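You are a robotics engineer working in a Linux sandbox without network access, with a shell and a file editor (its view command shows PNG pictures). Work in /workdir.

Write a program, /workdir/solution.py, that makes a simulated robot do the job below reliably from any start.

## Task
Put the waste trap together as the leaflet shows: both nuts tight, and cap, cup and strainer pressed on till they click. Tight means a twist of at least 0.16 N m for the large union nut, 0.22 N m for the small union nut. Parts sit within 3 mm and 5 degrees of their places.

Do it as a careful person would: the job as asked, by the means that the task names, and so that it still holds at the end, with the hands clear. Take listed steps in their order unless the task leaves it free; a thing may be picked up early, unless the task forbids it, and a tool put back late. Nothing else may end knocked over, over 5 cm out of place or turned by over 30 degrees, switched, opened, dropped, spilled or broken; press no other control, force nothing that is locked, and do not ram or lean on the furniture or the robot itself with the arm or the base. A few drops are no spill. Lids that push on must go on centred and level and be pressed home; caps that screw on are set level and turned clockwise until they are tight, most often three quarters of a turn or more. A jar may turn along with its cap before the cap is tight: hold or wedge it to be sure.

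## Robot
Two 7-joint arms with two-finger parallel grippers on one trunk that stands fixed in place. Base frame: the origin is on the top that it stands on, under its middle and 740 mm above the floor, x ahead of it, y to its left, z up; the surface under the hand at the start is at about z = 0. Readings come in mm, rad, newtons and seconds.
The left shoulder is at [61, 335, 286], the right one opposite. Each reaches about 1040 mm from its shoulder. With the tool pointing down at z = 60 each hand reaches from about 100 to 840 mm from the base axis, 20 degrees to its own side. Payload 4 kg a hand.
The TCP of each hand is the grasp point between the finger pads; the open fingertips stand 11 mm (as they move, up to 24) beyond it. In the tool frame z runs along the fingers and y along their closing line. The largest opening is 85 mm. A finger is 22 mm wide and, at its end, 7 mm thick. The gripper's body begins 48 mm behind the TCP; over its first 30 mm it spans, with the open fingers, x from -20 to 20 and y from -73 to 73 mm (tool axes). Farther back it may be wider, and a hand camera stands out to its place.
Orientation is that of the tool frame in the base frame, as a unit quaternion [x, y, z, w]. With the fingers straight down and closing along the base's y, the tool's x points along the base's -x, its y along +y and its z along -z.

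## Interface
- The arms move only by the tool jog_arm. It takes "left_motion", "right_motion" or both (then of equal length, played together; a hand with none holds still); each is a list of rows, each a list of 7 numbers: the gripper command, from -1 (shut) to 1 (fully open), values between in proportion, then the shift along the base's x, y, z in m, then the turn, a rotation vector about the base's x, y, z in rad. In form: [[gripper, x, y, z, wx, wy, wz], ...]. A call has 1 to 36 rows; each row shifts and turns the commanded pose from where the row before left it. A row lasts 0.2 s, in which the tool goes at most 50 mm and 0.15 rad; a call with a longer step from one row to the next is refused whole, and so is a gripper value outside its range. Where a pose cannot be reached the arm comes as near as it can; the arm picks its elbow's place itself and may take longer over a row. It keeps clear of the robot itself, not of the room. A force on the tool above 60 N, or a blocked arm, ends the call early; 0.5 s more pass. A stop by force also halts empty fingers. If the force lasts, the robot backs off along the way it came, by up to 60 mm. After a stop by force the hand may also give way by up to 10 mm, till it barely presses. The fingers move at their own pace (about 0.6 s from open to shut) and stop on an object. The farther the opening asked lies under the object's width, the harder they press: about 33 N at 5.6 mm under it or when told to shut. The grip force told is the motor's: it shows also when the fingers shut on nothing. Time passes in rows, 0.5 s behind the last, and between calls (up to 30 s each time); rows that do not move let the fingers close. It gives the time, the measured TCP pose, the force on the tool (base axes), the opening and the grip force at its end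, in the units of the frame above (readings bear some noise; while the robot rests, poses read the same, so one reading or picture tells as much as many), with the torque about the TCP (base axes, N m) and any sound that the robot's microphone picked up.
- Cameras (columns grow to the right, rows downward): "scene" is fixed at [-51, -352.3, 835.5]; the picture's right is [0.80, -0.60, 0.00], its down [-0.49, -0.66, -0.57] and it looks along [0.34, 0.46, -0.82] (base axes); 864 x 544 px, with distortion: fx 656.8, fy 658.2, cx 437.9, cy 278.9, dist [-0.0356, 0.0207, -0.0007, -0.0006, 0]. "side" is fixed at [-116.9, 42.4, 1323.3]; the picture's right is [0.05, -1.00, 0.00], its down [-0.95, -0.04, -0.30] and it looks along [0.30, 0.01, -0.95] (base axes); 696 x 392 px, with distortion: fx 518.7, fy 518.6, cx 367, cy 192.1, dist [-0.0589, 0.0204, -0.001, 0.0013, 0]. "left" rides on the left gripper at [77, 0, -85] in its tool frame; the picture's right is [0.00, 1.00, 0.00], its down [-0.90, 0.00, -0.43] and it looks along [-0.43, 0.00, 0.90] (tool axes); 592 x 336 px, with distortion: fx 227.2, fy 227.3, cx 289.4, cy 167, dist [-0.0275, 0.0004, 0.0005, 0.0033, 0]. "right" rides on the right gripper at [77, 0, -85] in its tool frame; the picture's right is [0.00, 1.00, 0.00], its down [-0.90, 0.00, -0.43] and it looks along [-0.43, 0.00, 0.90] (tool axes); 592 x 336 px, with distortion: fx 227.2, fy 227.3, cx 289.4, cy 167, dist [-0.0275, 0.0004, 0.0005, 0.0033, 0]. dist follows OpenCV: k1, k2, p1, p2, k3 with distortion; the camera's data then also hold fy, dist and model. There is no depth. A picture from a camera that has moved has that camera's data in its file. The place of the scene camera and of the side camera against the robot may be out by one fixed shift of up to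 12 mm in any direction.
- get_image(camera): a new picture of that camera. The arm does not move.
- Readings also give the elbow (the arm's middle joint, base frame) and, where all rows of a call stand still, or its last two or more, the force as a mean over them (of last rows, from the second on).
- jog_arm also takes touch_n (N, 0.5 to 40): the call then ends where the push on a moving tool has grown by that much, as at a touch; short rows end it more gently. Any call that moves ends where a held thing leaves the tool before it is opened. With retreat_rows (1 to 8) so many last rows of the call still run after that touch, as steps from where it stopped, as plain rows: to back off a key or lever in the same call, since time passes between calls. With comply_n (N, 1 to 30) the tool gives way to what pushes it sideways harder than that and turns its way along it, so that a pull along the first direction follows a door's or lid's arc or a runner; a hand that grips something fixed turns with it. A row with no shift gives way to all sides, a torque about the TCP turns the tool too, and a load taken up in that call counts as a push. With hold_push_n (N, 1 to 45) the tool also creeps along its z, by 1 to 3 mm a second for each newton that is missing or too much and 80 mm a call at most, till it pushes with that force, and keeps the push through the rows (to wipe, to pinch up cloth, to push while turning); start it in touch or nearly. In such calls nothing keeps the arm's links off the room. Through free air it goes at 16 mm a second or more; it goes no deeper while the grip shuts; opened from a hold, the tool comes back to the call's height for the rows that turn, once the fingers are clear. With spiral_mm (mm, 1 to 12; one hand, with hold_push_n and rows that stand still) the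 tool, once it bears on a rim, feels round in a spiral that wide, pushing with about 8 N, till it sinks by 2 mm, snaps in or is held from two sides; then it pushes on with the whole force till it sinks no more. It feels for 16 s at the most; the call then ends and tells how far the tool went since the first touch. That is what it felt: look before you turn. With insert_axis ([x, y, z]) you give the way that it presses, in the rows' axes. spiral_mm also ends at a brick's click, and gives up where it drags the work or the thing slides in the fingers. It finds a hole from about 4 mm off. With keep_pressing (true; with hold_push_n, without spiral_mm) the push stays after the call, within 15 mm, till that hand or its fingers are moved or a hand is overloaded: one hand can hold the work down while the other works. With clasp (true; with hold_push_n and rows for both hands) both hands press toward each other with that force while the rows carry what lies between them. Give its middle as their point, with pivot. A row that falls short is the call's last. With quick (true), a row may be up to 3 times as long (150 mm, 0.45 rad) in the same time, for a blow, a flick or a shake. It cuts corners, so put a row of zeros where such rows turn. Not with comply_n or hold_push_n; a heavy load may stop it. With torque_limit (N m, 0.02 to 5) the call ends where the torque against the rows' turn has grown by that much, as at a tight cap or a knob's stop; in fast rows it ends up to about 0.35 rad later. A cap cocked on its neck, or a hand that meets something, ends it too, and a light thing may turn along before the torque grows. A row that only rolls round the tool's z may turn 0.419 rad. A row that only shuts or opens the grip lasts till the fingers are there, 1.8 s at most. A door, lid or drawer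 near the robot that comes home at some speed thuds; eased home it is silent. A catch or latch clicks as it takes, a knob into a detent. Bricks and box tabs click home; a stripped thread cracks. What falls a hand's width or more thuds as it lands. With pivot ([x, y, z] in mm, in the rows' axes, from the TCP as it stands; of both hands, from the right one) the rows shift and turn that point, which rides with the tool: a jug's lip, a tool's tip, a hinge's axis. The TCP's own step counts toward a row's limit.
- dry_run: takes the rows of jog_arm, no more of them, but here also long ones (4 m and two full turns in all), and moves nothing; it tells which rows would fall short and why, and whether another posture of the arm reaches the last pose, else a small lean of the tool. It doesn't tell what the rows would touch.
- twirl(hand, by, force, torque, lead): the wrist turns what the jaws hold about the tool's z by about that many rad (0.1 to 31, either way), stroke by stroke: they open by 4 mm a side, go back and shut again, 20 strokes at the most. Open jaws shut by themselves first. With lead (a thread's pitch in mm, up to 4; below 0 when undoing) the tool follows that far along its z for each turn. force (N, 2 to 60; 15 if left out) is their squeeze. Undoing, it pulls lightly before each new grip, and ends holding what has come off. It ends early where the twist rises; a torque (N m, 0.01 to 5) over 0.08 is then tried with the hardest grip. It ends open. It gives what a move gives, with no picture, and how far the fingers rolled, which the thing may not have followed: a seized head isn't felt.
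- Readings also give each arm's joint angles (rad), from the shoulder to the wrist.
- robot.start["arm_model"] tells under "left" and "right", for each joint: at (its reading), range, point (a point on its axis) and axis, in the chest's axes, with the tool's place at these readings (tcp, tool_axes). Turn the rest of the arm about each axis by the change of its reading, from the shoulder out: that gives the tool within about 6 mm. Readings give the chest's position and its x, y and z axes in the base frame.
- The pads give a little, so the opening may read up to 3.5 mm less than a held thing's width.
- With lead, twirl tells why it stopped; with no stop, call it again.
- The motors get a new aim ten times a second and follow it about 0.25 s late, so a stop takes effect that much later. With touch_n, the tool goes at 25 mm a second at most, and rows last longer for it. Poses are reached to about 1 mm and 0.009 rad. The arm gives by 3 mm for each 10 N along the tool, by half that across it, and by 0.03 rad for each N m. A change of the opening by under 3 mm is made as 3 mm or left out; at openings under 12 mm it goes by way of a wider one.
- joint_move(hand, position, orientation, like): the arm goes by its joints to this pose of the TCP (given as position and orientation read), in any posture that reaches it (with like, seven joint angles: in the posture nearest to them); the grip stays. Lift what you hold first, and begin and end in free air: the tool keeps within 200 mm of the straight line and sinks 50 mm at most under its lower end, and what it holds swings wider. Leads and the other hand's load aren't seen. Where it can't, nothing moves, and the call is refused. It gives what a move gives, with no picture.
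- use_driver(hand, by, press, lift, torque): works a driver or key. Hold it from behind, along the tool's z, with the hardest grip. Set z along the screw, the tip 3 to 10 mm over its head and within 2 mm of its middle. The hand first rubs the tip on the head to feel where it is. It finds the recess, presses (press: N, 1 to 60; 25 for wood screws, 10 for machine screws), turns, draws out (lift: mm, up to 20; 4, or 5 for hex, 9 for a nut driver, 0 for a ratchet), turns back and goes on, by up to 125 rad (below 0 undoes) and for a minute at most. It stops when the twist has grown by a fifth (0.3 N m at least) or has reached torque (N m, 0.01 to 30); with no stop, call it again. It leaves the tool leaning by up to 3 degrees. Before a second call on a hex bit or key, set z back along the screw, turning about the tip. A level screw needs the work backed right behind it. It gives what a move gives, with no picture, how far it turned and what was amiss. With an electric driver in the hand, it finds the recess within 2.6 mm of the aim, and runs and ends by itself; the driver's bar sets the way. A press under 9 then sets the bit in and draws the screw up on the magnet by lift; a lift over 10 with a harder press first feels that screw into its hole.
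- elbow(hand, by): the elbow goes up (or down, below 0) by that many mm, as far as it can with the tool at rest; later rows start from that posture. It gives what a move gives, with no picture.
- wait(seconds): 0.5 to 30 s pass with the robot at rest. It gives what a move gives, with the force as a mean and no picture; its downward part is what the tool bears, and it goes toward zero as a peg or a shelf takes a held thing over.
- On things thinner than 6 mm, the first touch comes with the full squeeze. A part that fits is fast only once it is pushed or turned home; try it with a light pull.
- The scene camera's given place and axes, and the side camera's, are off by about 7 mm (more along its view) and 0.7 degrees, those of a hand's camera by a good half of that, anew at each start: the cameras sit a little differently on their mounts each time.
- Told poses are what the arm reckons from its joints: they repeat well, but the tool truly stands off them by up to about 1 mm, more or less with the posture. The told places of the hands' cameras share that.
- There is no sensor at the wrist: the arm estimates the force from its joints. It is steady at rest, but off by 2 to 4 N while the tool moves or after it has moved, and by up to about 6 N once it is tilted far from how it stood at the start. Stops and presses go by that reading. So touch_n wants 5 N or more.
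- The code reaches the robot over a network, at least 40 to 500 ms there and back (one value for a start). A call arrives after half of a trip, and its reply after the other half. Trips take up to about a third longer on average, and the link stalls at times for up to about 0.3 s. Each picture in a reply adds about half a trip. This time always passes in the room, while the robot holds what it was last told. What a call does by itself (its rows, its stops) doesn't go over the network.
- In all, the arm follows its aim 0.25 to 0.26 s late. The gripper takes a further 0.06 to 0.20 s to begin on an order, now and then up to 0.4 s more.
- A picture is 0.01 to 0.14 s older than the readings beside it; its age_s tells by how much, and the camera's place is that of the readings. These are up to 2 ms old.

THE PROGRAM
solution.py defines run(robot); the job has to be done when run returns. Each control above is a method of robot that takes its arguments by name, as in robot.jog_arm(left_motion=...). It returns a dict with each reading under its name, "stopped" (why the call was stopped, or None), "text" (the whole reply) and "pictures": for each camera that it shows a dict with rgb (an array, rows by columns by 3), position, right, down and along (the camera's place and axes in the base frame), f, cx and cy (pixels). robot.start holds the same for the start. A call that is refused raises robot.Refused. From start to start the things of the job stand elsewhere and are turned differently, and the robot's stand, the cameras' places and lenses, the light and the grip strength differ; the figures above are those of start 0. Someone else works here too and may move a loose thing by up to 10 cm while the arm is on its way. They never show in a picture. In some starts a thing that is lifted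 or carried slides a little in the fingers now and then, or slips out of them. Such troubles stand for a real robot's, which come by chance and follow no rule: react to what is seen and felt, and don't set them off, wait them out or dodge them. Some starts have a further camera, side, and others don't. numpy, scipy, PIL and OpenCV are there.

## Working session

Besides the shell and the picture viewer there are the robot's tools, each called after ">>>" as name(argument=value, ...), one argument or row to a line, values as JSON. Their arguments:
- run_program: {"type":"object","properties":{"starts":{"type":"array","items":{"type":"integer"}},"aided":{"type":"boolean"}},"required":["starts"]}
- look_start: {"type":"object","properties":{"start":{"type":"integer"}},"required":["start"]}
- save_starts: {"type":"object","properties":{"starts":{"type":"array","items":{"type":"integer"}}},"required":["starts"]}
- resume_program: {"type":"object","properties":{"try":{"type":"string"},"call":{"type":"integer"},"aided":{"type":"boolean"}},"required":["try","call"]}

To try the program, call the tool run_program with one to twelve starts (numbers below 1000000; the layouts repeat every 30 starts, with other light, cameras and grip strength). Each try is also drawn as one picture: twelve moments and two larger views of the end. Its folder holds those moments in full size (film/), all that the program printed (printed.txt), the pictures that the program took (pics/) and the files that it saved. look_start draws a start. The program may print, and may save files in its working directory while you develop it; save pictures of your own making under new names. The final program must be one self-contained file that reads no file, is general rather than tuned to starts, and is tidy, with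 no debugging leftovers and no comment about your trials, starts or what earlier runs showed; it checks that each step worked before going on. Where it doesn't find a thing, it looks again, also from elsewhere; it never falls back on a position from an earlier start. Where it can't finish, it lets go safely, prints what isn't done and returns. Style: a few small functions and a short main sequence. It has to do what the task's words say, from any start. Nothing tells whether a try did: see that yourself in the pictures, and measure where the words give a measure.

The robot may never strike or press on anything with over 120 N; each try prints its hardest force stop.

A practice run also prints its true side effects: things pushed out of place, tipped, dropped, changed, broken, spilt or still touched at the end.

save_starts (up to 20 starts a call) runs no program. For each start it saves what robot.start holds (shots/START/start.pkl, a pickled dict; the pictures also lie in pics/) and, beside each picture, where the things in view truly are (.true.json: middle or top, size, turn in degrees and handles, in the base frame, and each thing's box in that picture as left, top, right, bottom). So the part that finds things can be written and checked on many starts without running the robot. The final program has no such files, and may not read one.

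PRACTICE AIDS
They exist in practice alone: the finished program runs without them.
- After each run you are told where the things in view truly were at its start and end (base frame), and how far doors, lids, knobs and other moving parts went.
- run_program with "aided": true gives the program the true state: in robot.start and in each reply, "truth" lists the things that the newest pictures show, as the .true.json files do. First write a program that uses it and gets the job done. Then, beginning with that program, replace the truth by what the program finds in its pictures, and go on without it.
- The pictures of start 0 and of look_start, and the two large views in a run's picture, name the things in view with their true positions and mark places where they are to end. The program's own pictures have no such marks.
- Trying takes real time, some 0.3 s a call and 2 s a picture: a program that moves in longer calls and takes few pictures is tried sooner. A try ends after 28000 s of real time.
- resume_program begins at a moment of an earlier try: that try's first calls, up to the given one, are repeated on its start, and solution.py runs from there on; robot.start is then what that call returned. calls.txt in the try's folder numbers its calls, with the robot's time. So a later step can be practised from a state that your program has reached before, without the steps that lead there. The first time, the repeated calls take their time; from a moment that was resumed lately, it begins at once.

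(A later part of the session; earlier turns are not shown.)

View /workdir/v/scene0.png

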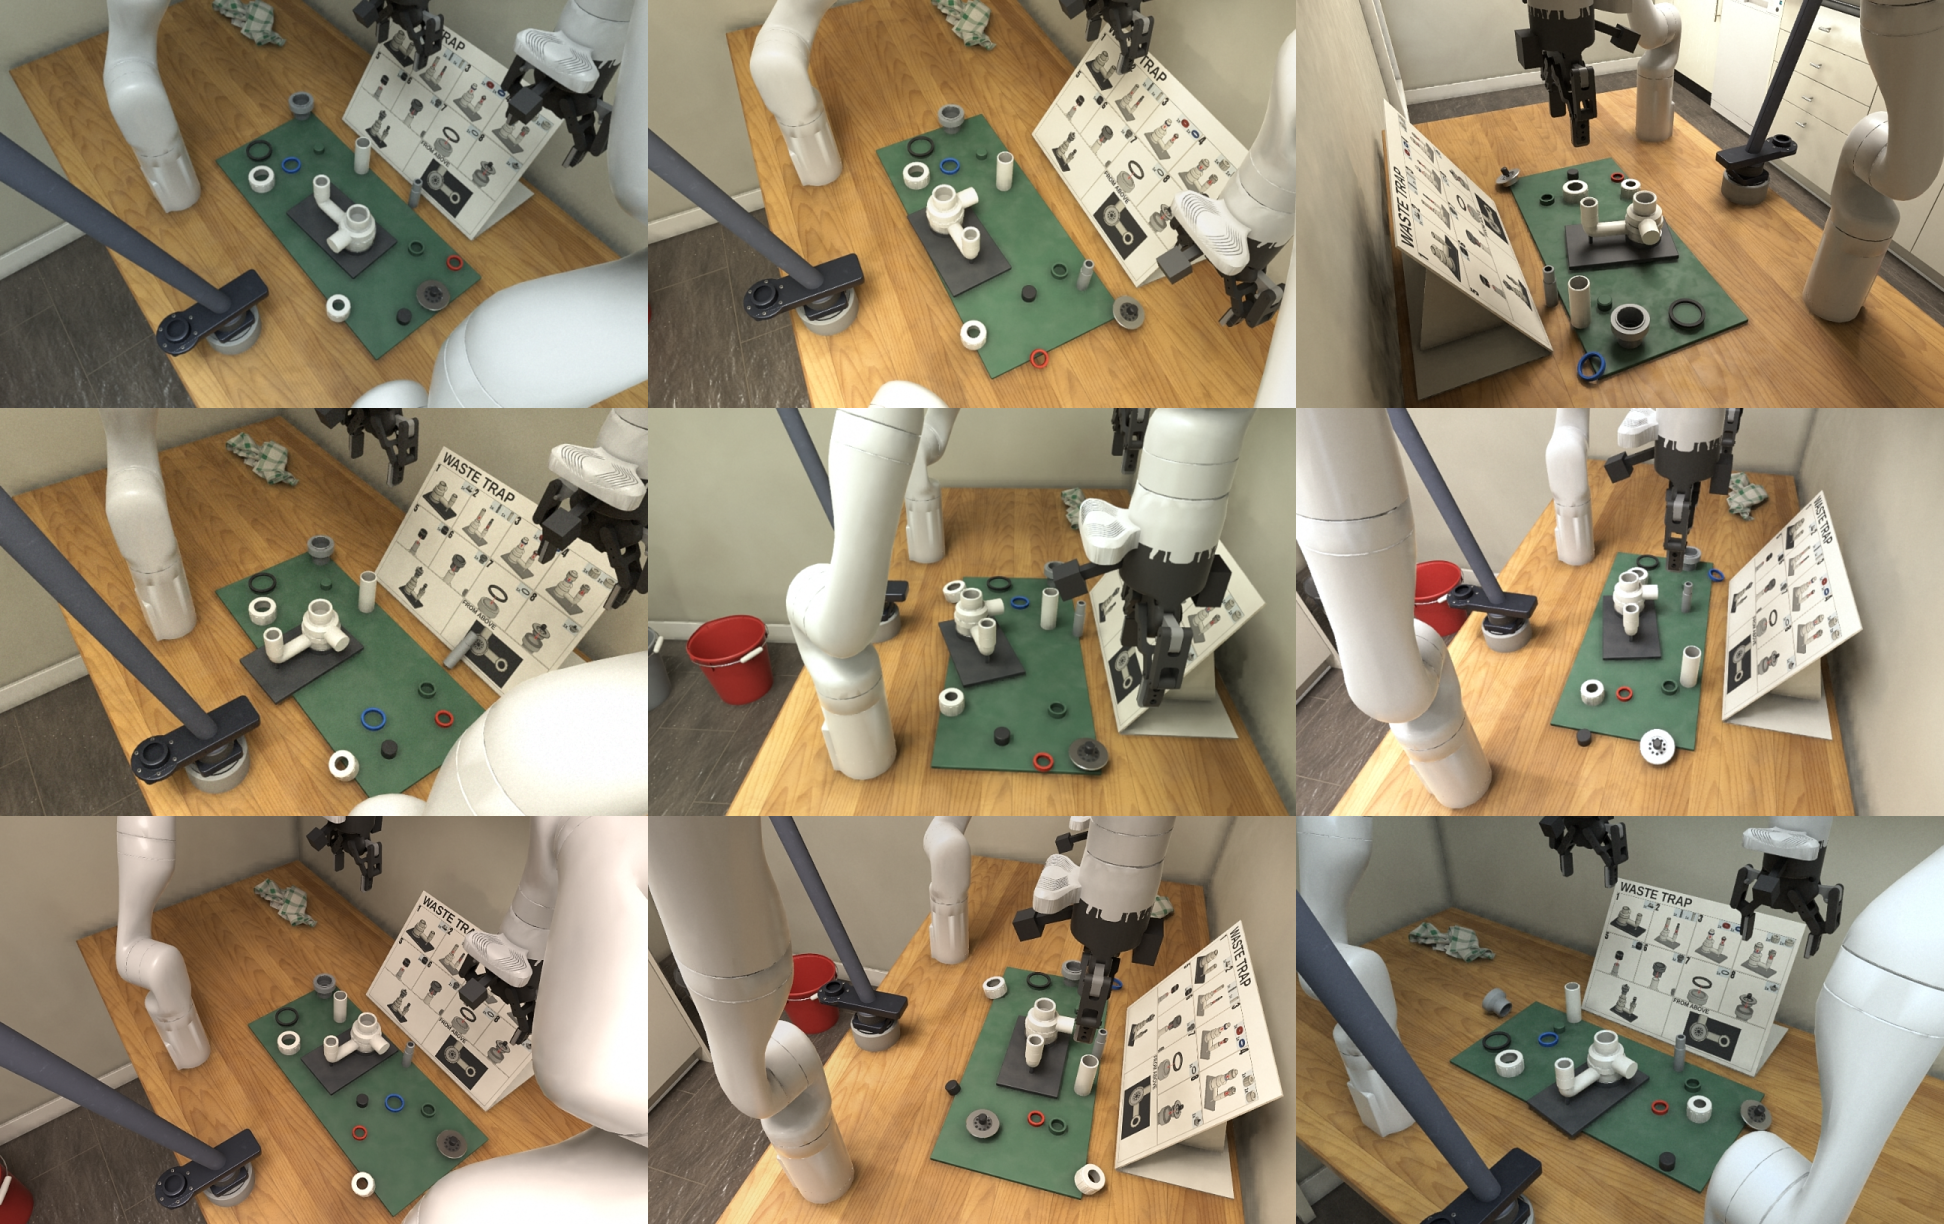

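```bash
cd /workdir; python3 -c "
import json,pickle
import numpy as np
T={}
for s in range(30):
    t={}
    for c in ['scene','side','left','right']:
        try:
            for x in json.load(open(f'shots/{s}/pics/000_{c}.true.json'))['things']: t[x['name']]=x
        except FileNotFoundError: print(s,'no',c)
    T[s]=t
json.dump(T,open('truth0.json','w'))
for n in T[0]:
    print(n)
    print('  '+'; '.join(f\"{s}:{[int(v) for v in T[s][n]['centre']]} y{int(T[s][n]['yaw'])}\"+(f\" T{T[s][n]['tilt']}\" if T[s][n]['tilt'] else '') for s in T if n in T[s]))
print(set(n for s in T for n in T[s]))
"
```

```text
bottle trap
  0:[276, 46, 61] y95; 1:[257, 34, 61] y-84; 2:[330, 60, 61] y-15; 3:[224, 108, 59] y-176 T1; 4:[223, -69, 61] y-69; 5:[258, 74, 61] y-76; 6:[364, 100, 61] y-178; 7:[346, 30, 61] y-90; 8:[300, 75, 61] y173; 9:[271, 101, 61] y2; 10:[331, -13, 61] y-12; 11:[369, 38, 61] y-78; 12:[250, 8, 61] y-12; 13:[286, 114, 61] y-15; 14:[322, -1, 61] y176; 15:[249, -25, 61] y50; 16:[389, -24, 61] y2; 17:[341, -67, 61] y-89; 18:[346, 130, 61] y-90; 19:[349, -44, 61] y-89; 20:[344, 30, 61] y-88; 21:[361, 48, 61] y86; 22:[340, 45, 61] y-89; 23:[296, 80, 61] y-90; 24:[222, 91, 61] y-146; 25:[312, -10, 61] y-74; 26:[194, 81, 61] y-136; 27:[361, -11, 61] y-170; 28:[382, 109, 61] y3; 29:[346, 30, 61] y-90
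tail pipe
  0:[408, 142, 51] y115; 1:[398, 129, 51] y76; 2:[461, 204, 51] y-104; 3:[399, 145, 51] y-123; 4:[363, 16, 51] y147; 5:[399, -54, 51] y-113; 6:[412, 210, 51] y-89; 7:[448, -30, 51] y28; 8:[466, 250, 51] y131; 9:[424, 251, 51] y20; 10:[513, 6, 42] y-108 T40; 11:[507, 239, 40] y-115 T47; 12:[404, 83, 51] y34; 13:[505, 170, 39] y72 T49; 14:[465, -9, 51] y-105; 15:[401, 109, 51] y86; 16:[415, 190, 51] y-90; 17:[457, 113, 51] y177; 18:[452, 237, 51] y-72; 19:[401, 160, 51] y7; 20:[511, 155, 41] y-101 T43; 21:[393, -106, 51] y80; 22:[443, 83, 51] y96; 23:[457, 204, 40] y-45 T47; 24:[415, 209, 51] y59; 25:[465, 195, 51] y17; 26:[370, 268, 51] y8; 27:[405, 242, 51] y-15; 28:[463, 220, 51] y100; 29:[507, -82, 40] y-36 T47
hose tail
  0:[438, 7, 39] y-130; 1:[428, -139, 47] y-144; 2:[490, 142, 39] y10; 3:[463, -56, 34] y-178 T46; 4:[422, -11, 47] y108; 5:[372, 154, 47] y143; 6:[459, 10, 47] y-42; 7:[465, 60, 47] y79; 8:[454, -22, 47] y45; 9:[419, 112, 47] y-177; 10:[466, -164, 47] y-145; 11:[507, -145, 31] y-132 T52; 12:[401, -128, 47] y108; 13:[389, -61, 47] y127; 14:[469, 49, 47] y147; 15:[405, -206, 47] y-125; 16:[491, -146, 39] y-45; 17:[433, -257, 47] y53; 18:[466, -67, 47] y42; 19:[474, -29, 47] y-130; 20:[470, 54, 47] y115; 21:[467, 9, 47] y-129; 22:[417, -147, 47] y57; 23:[441, -82, 39] y107; 24:[439, 158, 39] y-119; 25:[429, -3, 47] y64; 26:[409, 11, 47] y72; 27:[466, -133, 47] y112; 28:[430, 6, 47] y-119; 29:[456, 41, 47] y49
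large sealing ring
  0:[290, 240, 13] y-90; 1:[313, 218, 13] y-87; 2:[478, 291, 12] y132 T23; 3:[251, -75, 13] y-38; 4:[304, 93, 13] y-153; 5:[434, 302, 10] y-85 T17; 6:[370, -55, 13] y29; 7:[483, 317, 9] y-97 T13; 8:[373, 243, 13] y-89; 9:[294, 216, 13] y164; 10:[263, 125, 13] y-168; 11:[340, 190, 13] y-90; 12:[290, 140, 13] y-90; 13:[373, 333, 13] y54; 14:[313, 135, 13] y38; 15:[265, 134, 13] y-94; 16:[262, 174, 13] y136; 17:[343, 100, 13] y-113; 18:[378, 366, 13] y60; 19:[340, 116, 13] y-89; 20:[357, 173, 13] y89; 21:[295, 193, 13] y-8; 22:[358, 184, 13] y105; 23:[335, 338, 13] y83; 24:[290, 240, 13] y-90; 25:[332, 143, 13] y-90; 26:[290, 240, 13] y-90; 27:[335, 124, 13] y-124; 28:[285, -30, 13] y28; 29:[340, 190, 13] y-90
small sealing ring
  0:[402, -148, 13] y-175; 1:[295, -229, 10] y3 T26; 2:[242, -151, 13] y129; 3:[350, -141, 13] y-33; 4:[337, -338, 13] y-18; 5:[284, -112, 13] y2; 6:[266, -68, 13] y65; 7:[375, -124, 13] y-18; 8:[339, -52, 13] y-146; 9:[265, -46, 13] y-84; 10:[221, -142, 13] y147; 11:[245, -100, 13] y4; 12:[237, -189, 13] y-36; 13:[290, -131, 13] y-32; 14:[365, -185, 13] y-128; 15:[290, -180, 13] y-90; 16:[463, -223, 13] y8; 17:[420, -370, 5] y-81; 18:[321, -159, 9] y103 T21; 19:[338, -223, 13] y-44; 20:[210, -98, 10] y-34 T25; 21:[380, -269, 5] y93; 22:[246, -79, 13] y7; 23:[388, -141, 13] y-177; 24:[377, -176, 13] y160; 25:[312, -233, 13] y17; 26:[398, -219, 5] y-81; 27:[267, 95, 13] y-101; 28:[404, -159, 13] y-15; 29:[250, -50, 13] y-173
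sink gasket
  0:[255, 315, 19] y-90; 1:[275, 291, 19] y-87; 2:[305, 265, 19] y-90; 3:[255, 315, 19] y-90; 4:[255, 165, 19] y-90; 5:[255, 315, 19] y-90; 6:[301, 283, 19] y-89; 7:[305, 265, 19] y-90; 8:[303, 321, 19] y-89; 9:[255, 315, 19] y-90; 10:[305, 265, 19] y-90; 11:[305, 265, 19] y-90; 12:[255, 215, 19] y-90; 13:[300, 319, 19] y-90; 14:[305, 265, 19] y-90; 15:[255, 215, 19] y-90; 16:[305, 265, 19] y-90; 17:[298, 168, 19] y-89; 18:[305, 365, 19] y-90; 19:[304, 190, 19] y-89; 20:[297, 264, 19] y-88; 21:[301, 268, 19] y-89; 22:[293, 279, 19] y-89; 23:[255, 315, 19] y-90; 24:[255, 315, 19] y-90; 25:[297, 218, 19] y-90; 26:[255, 315, 19] y-90; 27:[296, 264, 19] y-89; 28:[305, 315, 19] y-90; 29:[305, 265, 19] y-90
large union nut
  0:[215, 240, 22] y-90; 1:[238, 215, 22] y-87; 2:[353, -123, 22] y-7; 3:[215, 240, 22] y-90; 4:[156, 124, 20] y116 T14; 5:[242, 237, 22] y171; 6:[262, 207, 22] y-89; 7:[211, 206, 21] y-143 T18; 8:[265, 245, 22] y-89; 9:[180, 276, 22] y-90; 10:[342, 157, 22] y106; 11:[265, 190, 22] y-90; 12:[215, 140, 22] y-90; 13:[261, 244, 22] y-90; 14:[221, 228, 22] y-81; 15:[161, 184, 21] y-54 T18; 16:[349, 109, 22] y-41; 17:[201, 128, 20] y48 T16; 18:[241, 22, 22] y180; 19:[265, 115, 22] y-89; 20:[259, 188, 22] y-88; 21:[203, 227, 20] y-125 T15; 22:[255, 203, 22] y-89; 23:[215, 240, 22] y-90; 24:[215, 240, 22] y-90; 25:[257, 143, 22] y-90; 26:[215, 240, 22] y-90; 27:[251, 163, 22] y-18; 28:[223, 270, 22] y101; 29:[265, 190, 22] y-90
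small union nut
  0:[167, -90, 22] y-18; 1:[210, -152, 22] y69; 2:[240, -85, 22] y-168; 3:[159, -120, 20] y106 T21; 4:[185, -227, 22] y28; 5:[226, -127, 22] y-21; 6:[207, -158, 19] y101 T16; 7:[483, -219, 20] y120 T20; 8:[367, -114, 22] y102; 9:[324, -68, 22] y-83; 10:[332, -263, 18] y-173 T15; 11:[202, -166, 18] y79 T15; 12:[155, -174, 19] y-55 T18; 13:[308, -219, 14] y-67; 14:[282, -174, 22] y-79; 15:[326, -238, 22] y69; 16:[265, -130, 22] y-90; 17:[294, -212, 22] y-18; 18:[235, -63, 22] y19; 19:[223, -186, 22] y104; 20:[301, -141, 22] y146; 21:[257, -107, 22] y-135; 22:[233, -159, 22] y28; 23:[187, -71, 22] y-30; 24:[436, -180, 19] y-88 T17; 25:[231, -188, 22] y-145; 26:[233, -151, 22] y128; 27:[299, -226, 22] y94; 28:[366, -47, 22] y92; 29:[233, -176, 22] y-47
blanking cap
  0:[251, -172, 17] y20; 1:[331, -118, 17] y62; 2:[333, -197, 17] y-136; 3:[236, -136, 17] y-124; 4:[273, -294, 17] y158; 5:[234, -216, 9] y1; 6:[314, -13, 17] y-93; 7:[207, -100, 14] y137 T28; 8:[240, -128, 17] y37; 9:[365, -165, 17] y13; 10:[325, -183, 17] y-99; 11:[335, -173, 17] y140; 12:[328, -171, 17] y24; 13:[244, -57, 17] y-60; 14:[345, -263, 9] y178; 15:[216, -230, 17] y102; 16:[285, -188, 17] y-101; 17:[287, -367, 13] y9 T90; 18:[324, -112, 17] y100; 19:[480, -303, 17] y-157; 20:[253, -6, 17] y16; 21:[245, -181, 17] y-30; 22:[472, -236, 13] y108 T25; 23:[287, -189, 17] y-118; 24:[281, -218, 9] y-25; 25:[282, -313, 9] y-169; 26:[435, -169, 13] y169 T24; 27:[197, -117, 13] y-92 T90; 28:[352, -217, 9] y-19; 29:[252, 96, 17] y18
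waste cup
  0:[401, 358, 32] y136; 1:[361, 328, 32] y105; 2:[405, 265, 32] y-90; 3:[404, 320, 32] y-113; 4:[389, 185, 32] y-52; 5:[361, 327, 32] y-104; 6:[429, 303, 32] y-69; 7:[382, 294, 32] y-15; 8:[394, 410, 26] y-57 T73; 9:[365, 392, 26] y-178 T72; 10:[457, 275, 32] y-35; 11:[389, 279, 32] y77; 12:[405, 210, 32] y-3; 13:[496, 366, 26] y-90 T73; 14:[384, 285, 32] y-172; 15:[421, 203, 32] y101; 16:[471, 271, 32] y167; 17:[408, 206, 32] y23; 18:[469, 376, 32] y-96; 19:[447, 235, 32] y-34; 20:[430, 258, 32] y-37; 21:[420, 302, 32] y101; 22:[396, 304, 32] y79; 23:[414, 311, 32] y78; 24:[382, 358, 32] y168; 25:[393, 298, 26] y-116 T73; 26:[382, 339, 32] y-60; 27:[474, 320, 28] y-8 T13; 28:[399, 390, 26] y163 T72; 29:[423, 327, 28] y69 T15
sink strainer
  0:[318, -174, 27] y-174; 1:[472, -221, 23] y0 T15; 2:[473, -242, 25] y-47 T24; 3:[393, -219, 19] y95; 4:[405, -328, 27] y-167; 5:[362, -215, 23] y25 T16; 6:[400, -195, 27] y170; 7:[286, -168, 27] y-96; 8:[412, -202, 24] y57 T21; 9:[295, -219, 23] y-81 T14; 10:[485, -252, 23] y-174 T14; 11:[316, -264, 23] y102 T18; 12:[384, -273, 27] y148; 13:[432, -158, 27] y-123; 14:[425, -267, 23] y-113 T15; 15:[386, -319, 23] y-169 T14; 16:[395, -262, 24] y-17 T19; 17:[357, -298, 27] y-169; 18:[429, -139, 27] y44; 19:[327, -299, 27] y172; 20:[304, -261, 25] y129 T24; 21:[390, -200, 27] y-171; 22:[381, -244, 24] y24 T21; 23:[370, -218, 23] y19 T15; 24:[224, -133, 27] y107; 25:[398, -252, 27] y-90; 26:[355, -155, 27] y-90; 27:[382, -214, 27] y21; 28:[484, -143, 25] y-4 T26; 29:[380, -234, 27] y118
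waste trap leaflet
  0:[565, 80, 133] y-90; 1:[615, 30, 133] y-90; 2:[615, 30, 133] y-90; 3:[565, 5, 133] y-90; 4:[561, -58, 133] y-90; 5:[565, 80, 133] y-90; 6:[616, 31, 133] y-89; 7:[617, 30, 133] y-90; 8:[611, 60, 133] y-89; 9:[565, 80, 133] y-90; 10:[615, 30, 133] y-90; 11:[615, 30, 133] y-90; 12:[564, -69, 133] y-91; 13:[615, 80, 133] y-90; 14:[615, 30, 133] y-90; 15:[565, -20, 133] y-90; 16:[615, 42, 133] y-90; 17:[615, -75, 133] y-91; 18:[615, 130, 133] y-90; 19:[615, -20, 133] y-90; 20:[615, 30, 133] y-90; 21:[616, 27, 133] y-90; 22:[611, 13, 133] y-90; 23:[565, 80, 133] y-90; 24:[565, 80, 133] y-90; 25:[611, -66, 133] y-90; 26:[565, 80, 133] y-90; 27:[611, 19, 133] y-91; 28:[615, 80, 133] y-90; 29:[615, 30, 133] y-90
green work board
  0:[295, 80, 12] y-90; 1:[326, 59, 12] y-87; 2:[345, 30, 12] y-90; 3:[295, 80, 12] y-90; 4:[295, -70, 12] y-90; 5:[295, 80, 12] y-90; 6:[345, 49, 12] y-89; 7:[345, 30, 12] y-90; 8:[349, 87, 12] y-89; 9:[295, 80, 12] y-90; 10:[345, 30, 12] y-90; 11:[345, 30, 12] y-90; 12:[295, -20, 12] y-90; 13:[342, 84, 12] y-90; 14:[345, 30, 12] y-90; 15:[295, -20, 12] y-90; 16:[345, 30, 12] y-90; 17:[340, -67, 12] y-89; 18:[345, 130, 12] y-90; 19:[348, -44, 12] y-89; 20:[343, 30, 12] y-88; 21:[345, 34, 12] y-89; 22:[339, 45, 12] y-89; 23:[295, 80, 12] y-90; 24:[295, 80, 12] y-90; 25:[338, -17, 12] y-90; 26:[295, 80, 12] y-90; 27:[340, 30, 12] y-89; 28:[345, 80, 12] y-90; 29:[345, 30, 12] y-90
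{'large sealing ring', 'large union nut', 'sink gasket', 'small sealing ring', 'blanking cap', 'sink strainer', 'tail pipe', 'small union nut', 'waste cup', 'hose tail', 'waste trap leaflet', 'bottle trap', 'green work board'}
```

View /workdir/v/scene1.png

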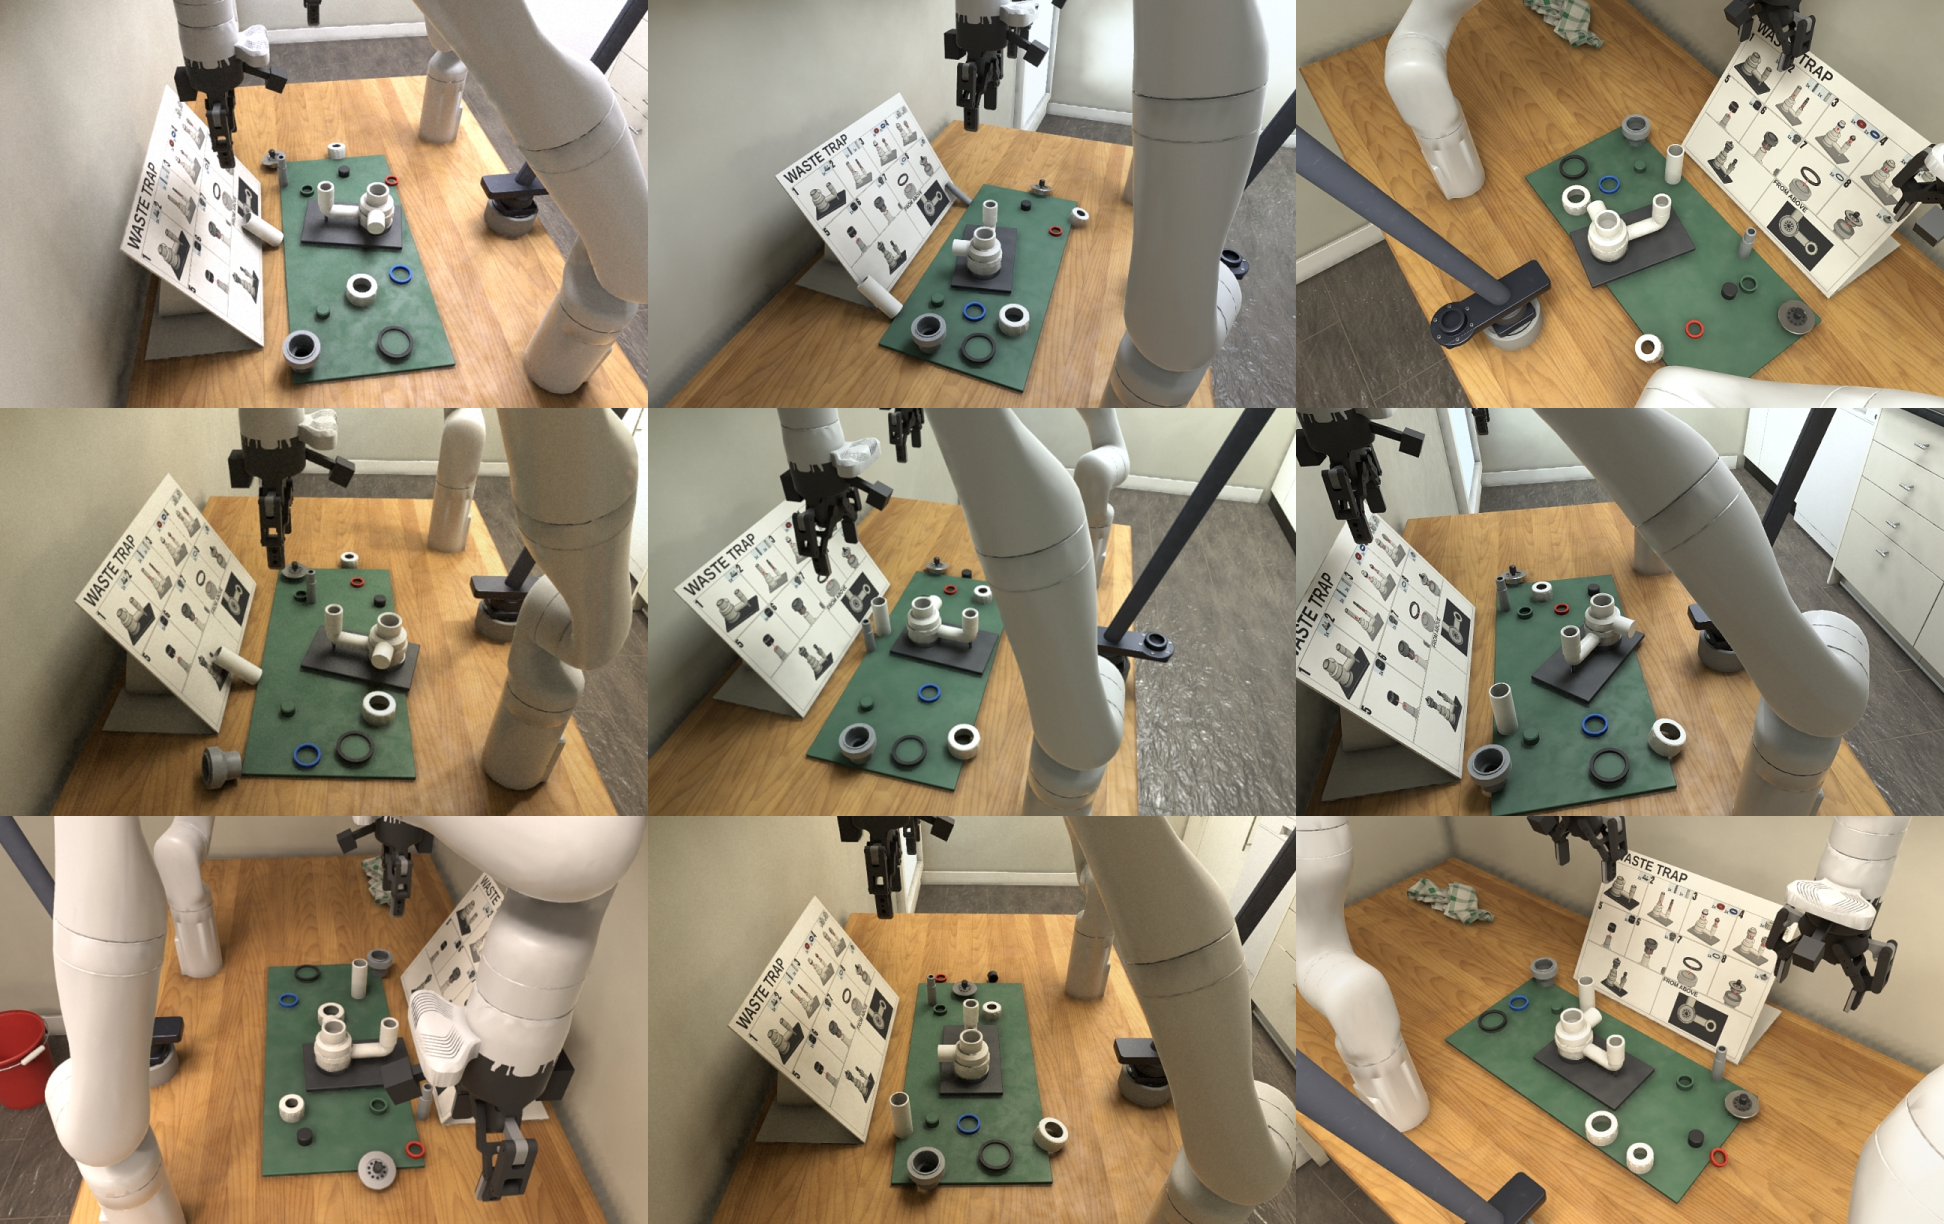

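View /workdir/v/scene2.png

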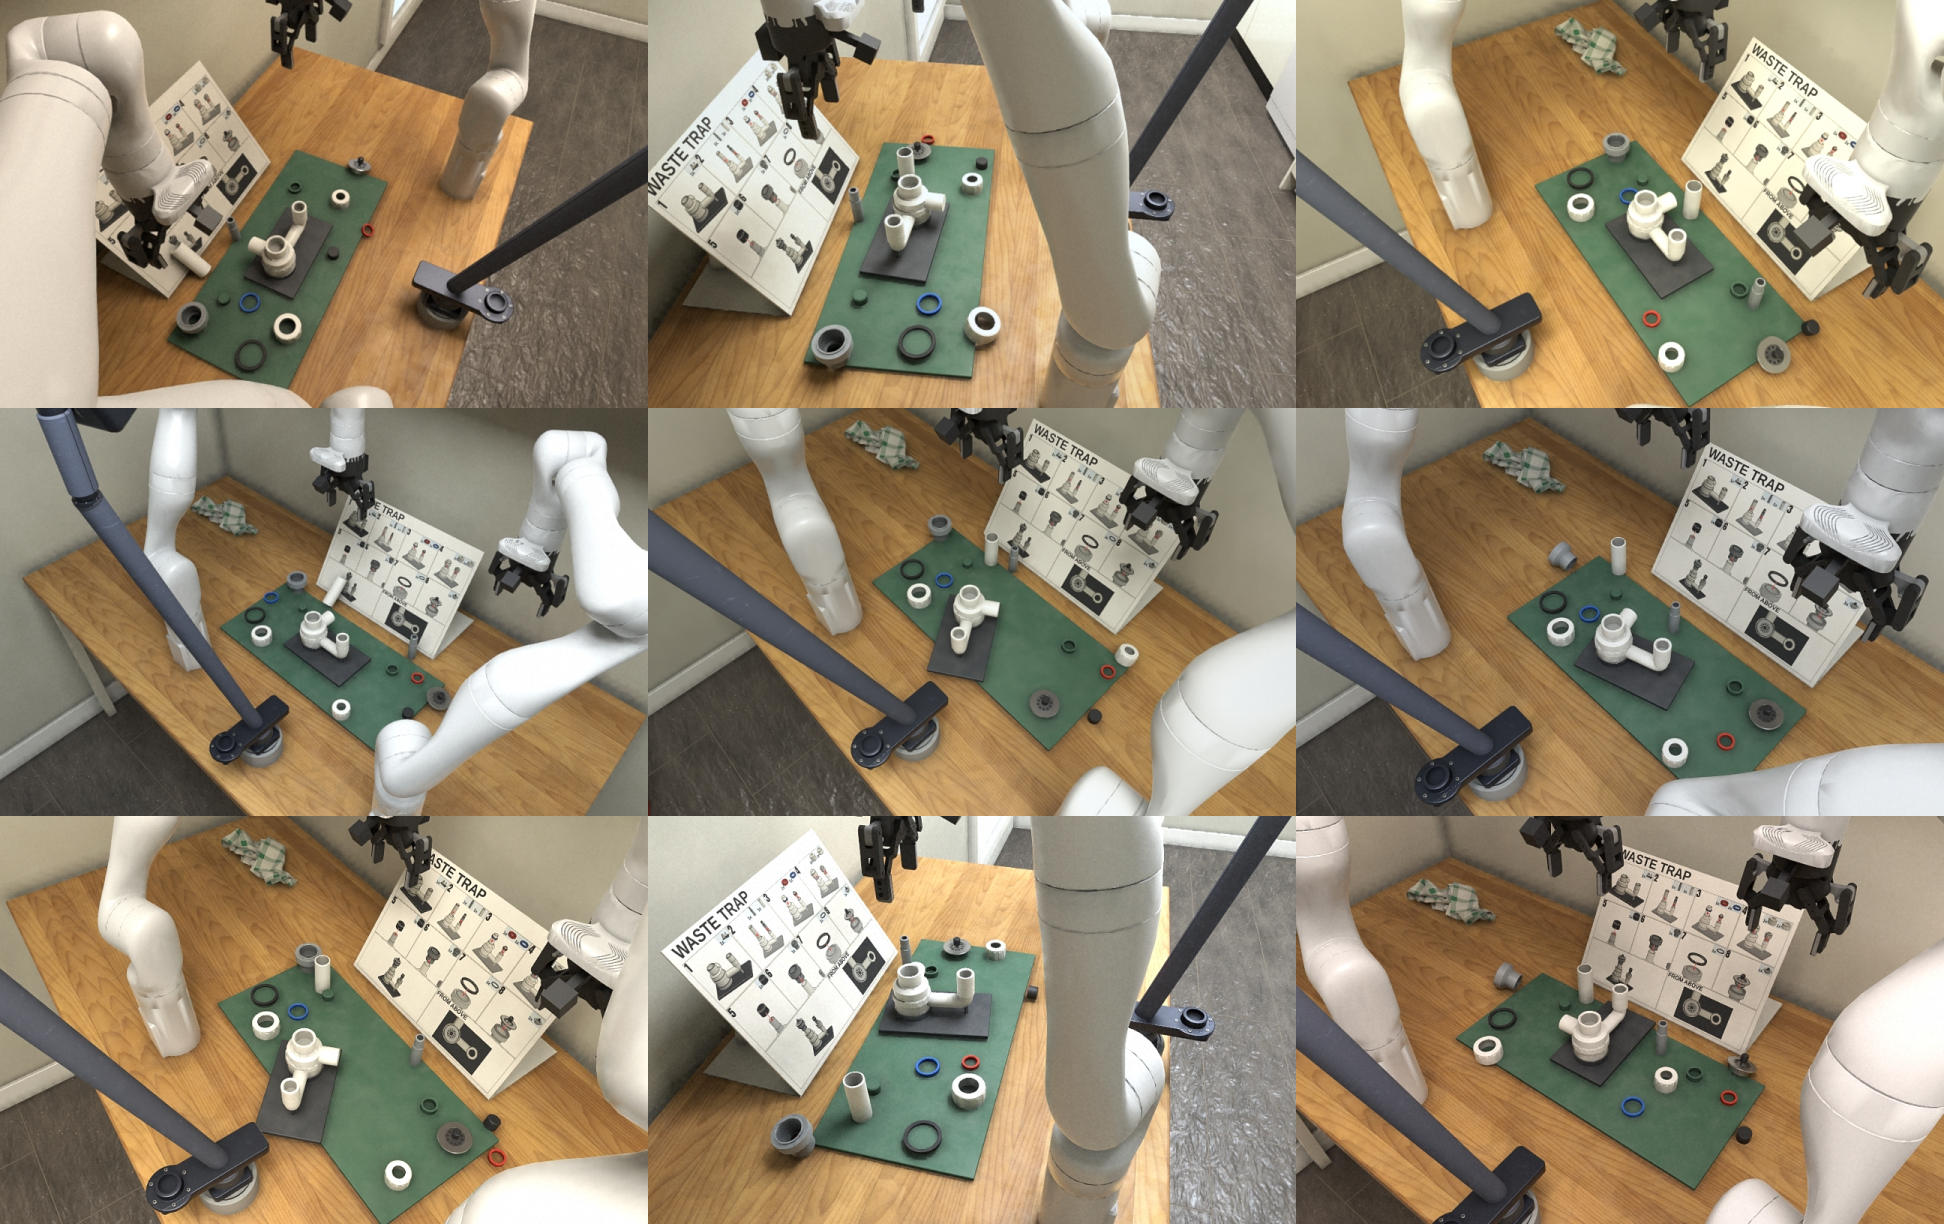

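```bash
cd /workdir; cat > lib0.py <<'EOF'
import numpy as np, cv2, pickle, os, time
from scipy.spatial.transform import Rotation as Rot

DOWN = np.array([[-1., 0, 0], [0, 1, 0], [0, 0, -1]])
def Rz(a): return Rot.from_rotvec([0, 0, a]).as_matrix()
def Ry(a): return Rot.from_rotvec([0, a, 0]).as_matrix()
def Rx(a): return Rot.from_rotvec([a, 0, 0]).as_matrix()
CAM_P = np.array([77., 0, -85])
CAM_R = np.array([[0, 1, 0], [-0.9035, 0, -0.4286], [-0.4286, 0, 0.9035]]).T

class Arm:
    def __init__(s, robot, side):
        s.robot, s.side = robot, side
        s.take(robot.start)
        s.grip = s.opening / 42.5 - 1
    def take(s, r):
        s.r = r
        s.p = np.array(r[s.side + '_position'], float)
        s.R = Rot.from_quat(r[s.side + '_orientation']).as_matrix()
        s.opening = r[s.side + '_opening']
        s.f = np.array(r[s.side + '_ft_force']); s.m = np.array(r[s.side + '_moment'])
        s.q = np.array(r[s.side + '_joint angles'])
        return r
    def jog(s, rows, **k):
        return s.take(s.robot.jog_arm(**{s.side + '_motion': [[float(v) for v in r] for r in rows]}, **k))
    def move(s, p=None, R=None, width=None, step=40., turn=0.13, **k):
        if width is not None: s.grip = float(np.clip(width / 42.5 - 1, -1, 1))
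        d = np.zeros(3) if p is None else np.asarray(p, float) - s.p
        w = np.zeros(3) if R is None else Rot.from_matrix(R @ s.R.T).as_rotvec()
        n = max(1, int(np.ceil(max(np.linalg.norm(d) / step, np.linalg.norm(w) / turn))))
        rows = [[s.grip, *(d / n / 1000), *(w / n)]] * n
        for i in range(0, n, 36):
            r = s.jog(rows[i:i + 36], **k)
            if r['stopped']: print('stopped', r['stopped']); break
        return r
    def pic(s):
        return s.robot.get_image(camera=s.side)['pictures'][s.side]
EOF
cat > solution.py <<'EOF'
import sys, os
def run(robot):
    print(os.getcwd(), os.listdir('.'), __file__ if '__file__' in globals() else None)
    sys.path.insert(0,'/workdir')
    import time
    import numpy as np
    from lib0 import Arm, DOWN, Ry, Rz, CAM_P
    print([a for a in dir(robot) if not a.startswith('_')])
    L=Arm(robot,'left'); R=Arm(robot,'right')
    t=time.time()
    r=R.move([350,-350,380]); print(r['text'], r.keys(), r['pictures'].keys(), time.time()-t)
    # camera looks along leaflet normal
    Rt=Ry(-0.5)@DOWN
    for z,x in ((280,460),(180,400)):
        for y in (200,80,-40):
            cam=np.array([x,y,z],float)
            r=L.move(cam-Rt@CAM_P,Rt)
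            t=time.time()
            p=L.pic(); print(L.p,p['position'],p['along'],time.time()-t)
EOF
```

```text
(no output)
```

```bash
cd /workdir; sed -i 's/((280,460),(180,400))/((280,435),(185,385))/' solution.py
```

```text
(no output)
```

>>> run_program(
  starts=[0],
)

```text
start 0: the program ran to its end; ended at 13 s after 13 calls; force stops 0; side effects: none; picture: runs/003_start0/film.png
truly, at the start (base frame, mm): bottle trap middle [276.0, 46.0, 61.0], turned 95.0 degrees; tail pipe middle [408.0, 142.0, 51.0], turned 115.0 degrees; hose tail middle [438.0, 7.0, 39.0], turned -130.0 degrees; large sealing ring middle [290.0, 240.0, 13.0], turned -90.0 degrees; small sealing ring middle [402.0, -148.0, 13.0], turned -175.0 degrees; sink gasket middle [255.0, 315.0, 19.0], turned -90.0 degrees; large union nut middle [215.0, 240.0, 22.0], turned -90.0 degrees; small union nut middle [167.0, -90.0, 22.0], turned -18.0 degrees; blanking cap middle [251.0, -172.0, 17.0], turned 20.0 degrees; waste cup middle [401.0, 358.0, 32.0], turned 136.0 degrees; sink strainer middle [318.0, -174.0, 27.0], turned -174.0 degrees; waste trap leaflet middle [565.0, 80.0, 133.0], turned -90.0 degrees; green work board middle [295.0, 80.0, 12.0], turned -90.0 degrees
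truly, at the end (base frame, mm): bottle trap middle [276.0, 46.0, 61.0], turned 95.0 degrees; tail pipe middle [408.0, 142.0, 51.0], turned 115.0 degrees; hose tail middle [438.0, 7.0, 39.0], turned -130.0 degrees; large sealing ring middle [290.0, 240.0, 13.0], turned -90.0 degrees; small sealing ring middle [402.0, -148.0, 13.0], turned -175.0 degrees; sink gasket middle [255.0, 315.0, 19.0], turned -90.0 degrees; large union nut middle [215.0, 240.0, 22.0], turned -90.0 degrees; small union nut middle [167.0, -90.0, 22.0], turned -18.0 degrees; blanking cap middle [251.0, -172.0, 17.0], turned 20.0 degrees; waste cup middle [401.0, 358.0, 32.0], turned 136.0 degrees; sink strainer middle [318.0, -174.0, 27.0], turned -174.0 degrees; waste trap leaflet middle [565.0, 80.0, 133.0], turned -90.0 degrees; green work board middle [295.0, 80.0, 12.0], turned -90.0 degrees
/workdir/runs/003_start0 ['.link', 'solution.py', 'printed.txt', 'pics'] solution.py
['Refused', 'start']
time_s: 3.5
left_position: [446.8, 109.3, 323.5]
left_orientation: [-0.001, 1.0, 0.0, 0.0]
left_ft_force: [0.0, 0.5, 0.4]
left_moment: [-0.07, -0.01, -0.01]
left_opening: 85.0
left_gripper_force: 0.1
left_joint angles: [0.232, 0.36, -0.419, 1.396, 0.145, 1.415, 2.492]
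left_elbow: [203.1, 302.0, 680.9]
right_position: [349.5, -349.8, 379.9]
right_orientation: [0.0, 1.0, 0.002, 0.001]
right_ft_force: [0.5, 0.8, 1.0]
right_moment: [-0.09, 0.09, 0.01]
right_opening: 85.0
right_gripper_force: 0.1
right_joint angles: [-1.669, 0.199, -1.81, 1.655, 0.19, 1.532, 2.988]
right_elbow: [39.0, -406.0, 699.1]
right joints allow a turn about the tool's z of: [6.283, -1.047]
chest position: [-0.1, -0.0, 286.0]
chest axes: [[1.0, 0.0, 0.0], [0.0, 1.0, 0.0], [0.0, 0.0, 1.0]] dict_keys(['stopped', 'text', 'time_s', 'left_position', 'left_orientation', 'left_ft_force', 'left_moment', 'left_opening', 'left_gripper_force', 'left_joint angles', 'left_elbow', 'right_position', 'right_orientation', 'right_ft_force', 'right_moment', 'right_opening', 'right_gripper_force', 'right_joint angles', 'right_elbow', "right joints allow a turn about the tool's z of", 'chest position', 'chest axes', 'pictures']) dict_keys([]) 3.90049147605896
[543.3 199.8 242.8] [435.8 198.4 280. ] [ 8.076e-01 -2.000e-04 -5.897e-01] 1.141298532485962
[542.8  79.1 241.5] [435.   78.5 277.9] [ 8.113e-01  8.000e-04 -5.846e-01] 1.9596009254455566
[544.2 -38.7 242.7] [436.1 -40.6 278.9] [ 0.8119  0.0017 -0.5839] 0.9325590133666992
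[492.2 200.1 147.6] [384.9 198.9 184.6] [ 0.809  -0.0017 -0.5879] 0.9340777397155762
[493.   79.2 146.2] [385.7  78.1 183.7] [ 0.8085 -0.0013 -0.5885] 1.7398715019226074
[494.2 -39.5 148. ] [385.7 -41.4 184.4] [ 0.8118  0.001  -0.5839] 0.9144723415374756
```

```bash
cd /workdir; ls runs/003_start0 runs/003_start0/*/; cat runs/003_start0/calls.txt; python3 -c "
import cv2,numpy as np,glob
f=sorted(glob.glob('runs/003_start0/pics/*left.png'))
print(f)
ims=[cv2.resize(cv2.imread(x)[::-1,::-1],None,fx=1.6,fy=1.6,interpolation=cv2.INTER_CUBIC) for x in f[-6:]]
cv2.imwrite('v/a.png',np.vstack([np.hstack([ims[i],ims[i+3]]) for i in range(3)]))
"
```

```text
runs/003_start0:
calls.txt
film
film.png
pics
printed.txt
solution.py

runs/003_start0/film/:
00_0s.png
01_0s.png
02_6s.png
03_6s.png
04_6s.png
05_6s.png
06_12s.png
07_12s.png
08_12s.png
09_12s.png
10_13s.png
11_13s.png

runs/003_start0/pics/:
000_left.json
000_left.png
000_right.json
000_right.png
000_scene.json
000_scene.png
000_side.json
000_side.png
003_left.json
003_left.png
006_left.json
006_left.png
008_left.json
008_left.png
010_left.json
010_left.png
013_left.json
013_left.png
015_left.json
015_left.png
1 3.5 s jog_arm
2 4.9 s jog_arm
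3 5.0 s get_image
4 6.3 s jog_arm
5 6.4 s get_image
6 7.6 s jog_arm
7 7.7 s get_image
8 10.1 s jog_arm
9 10.2 s get_image
10 11.8 s jog_arm
11 11.8 s get_image
12 13.0 s jog_arm
13 13.1 s get_image
['runs/003_start0/pics/000_left.png', 'runs/003_start0/pics/003_left.png', 'runs/003_start0/pics/006_left.png', 'runs/003_start0/pics/008_left.png', 'runs/003_start0/pics/010_left.png', 'runs/003_start0/pics/013_left.png', 'runs/003_start0/pics/015_left.png']
```

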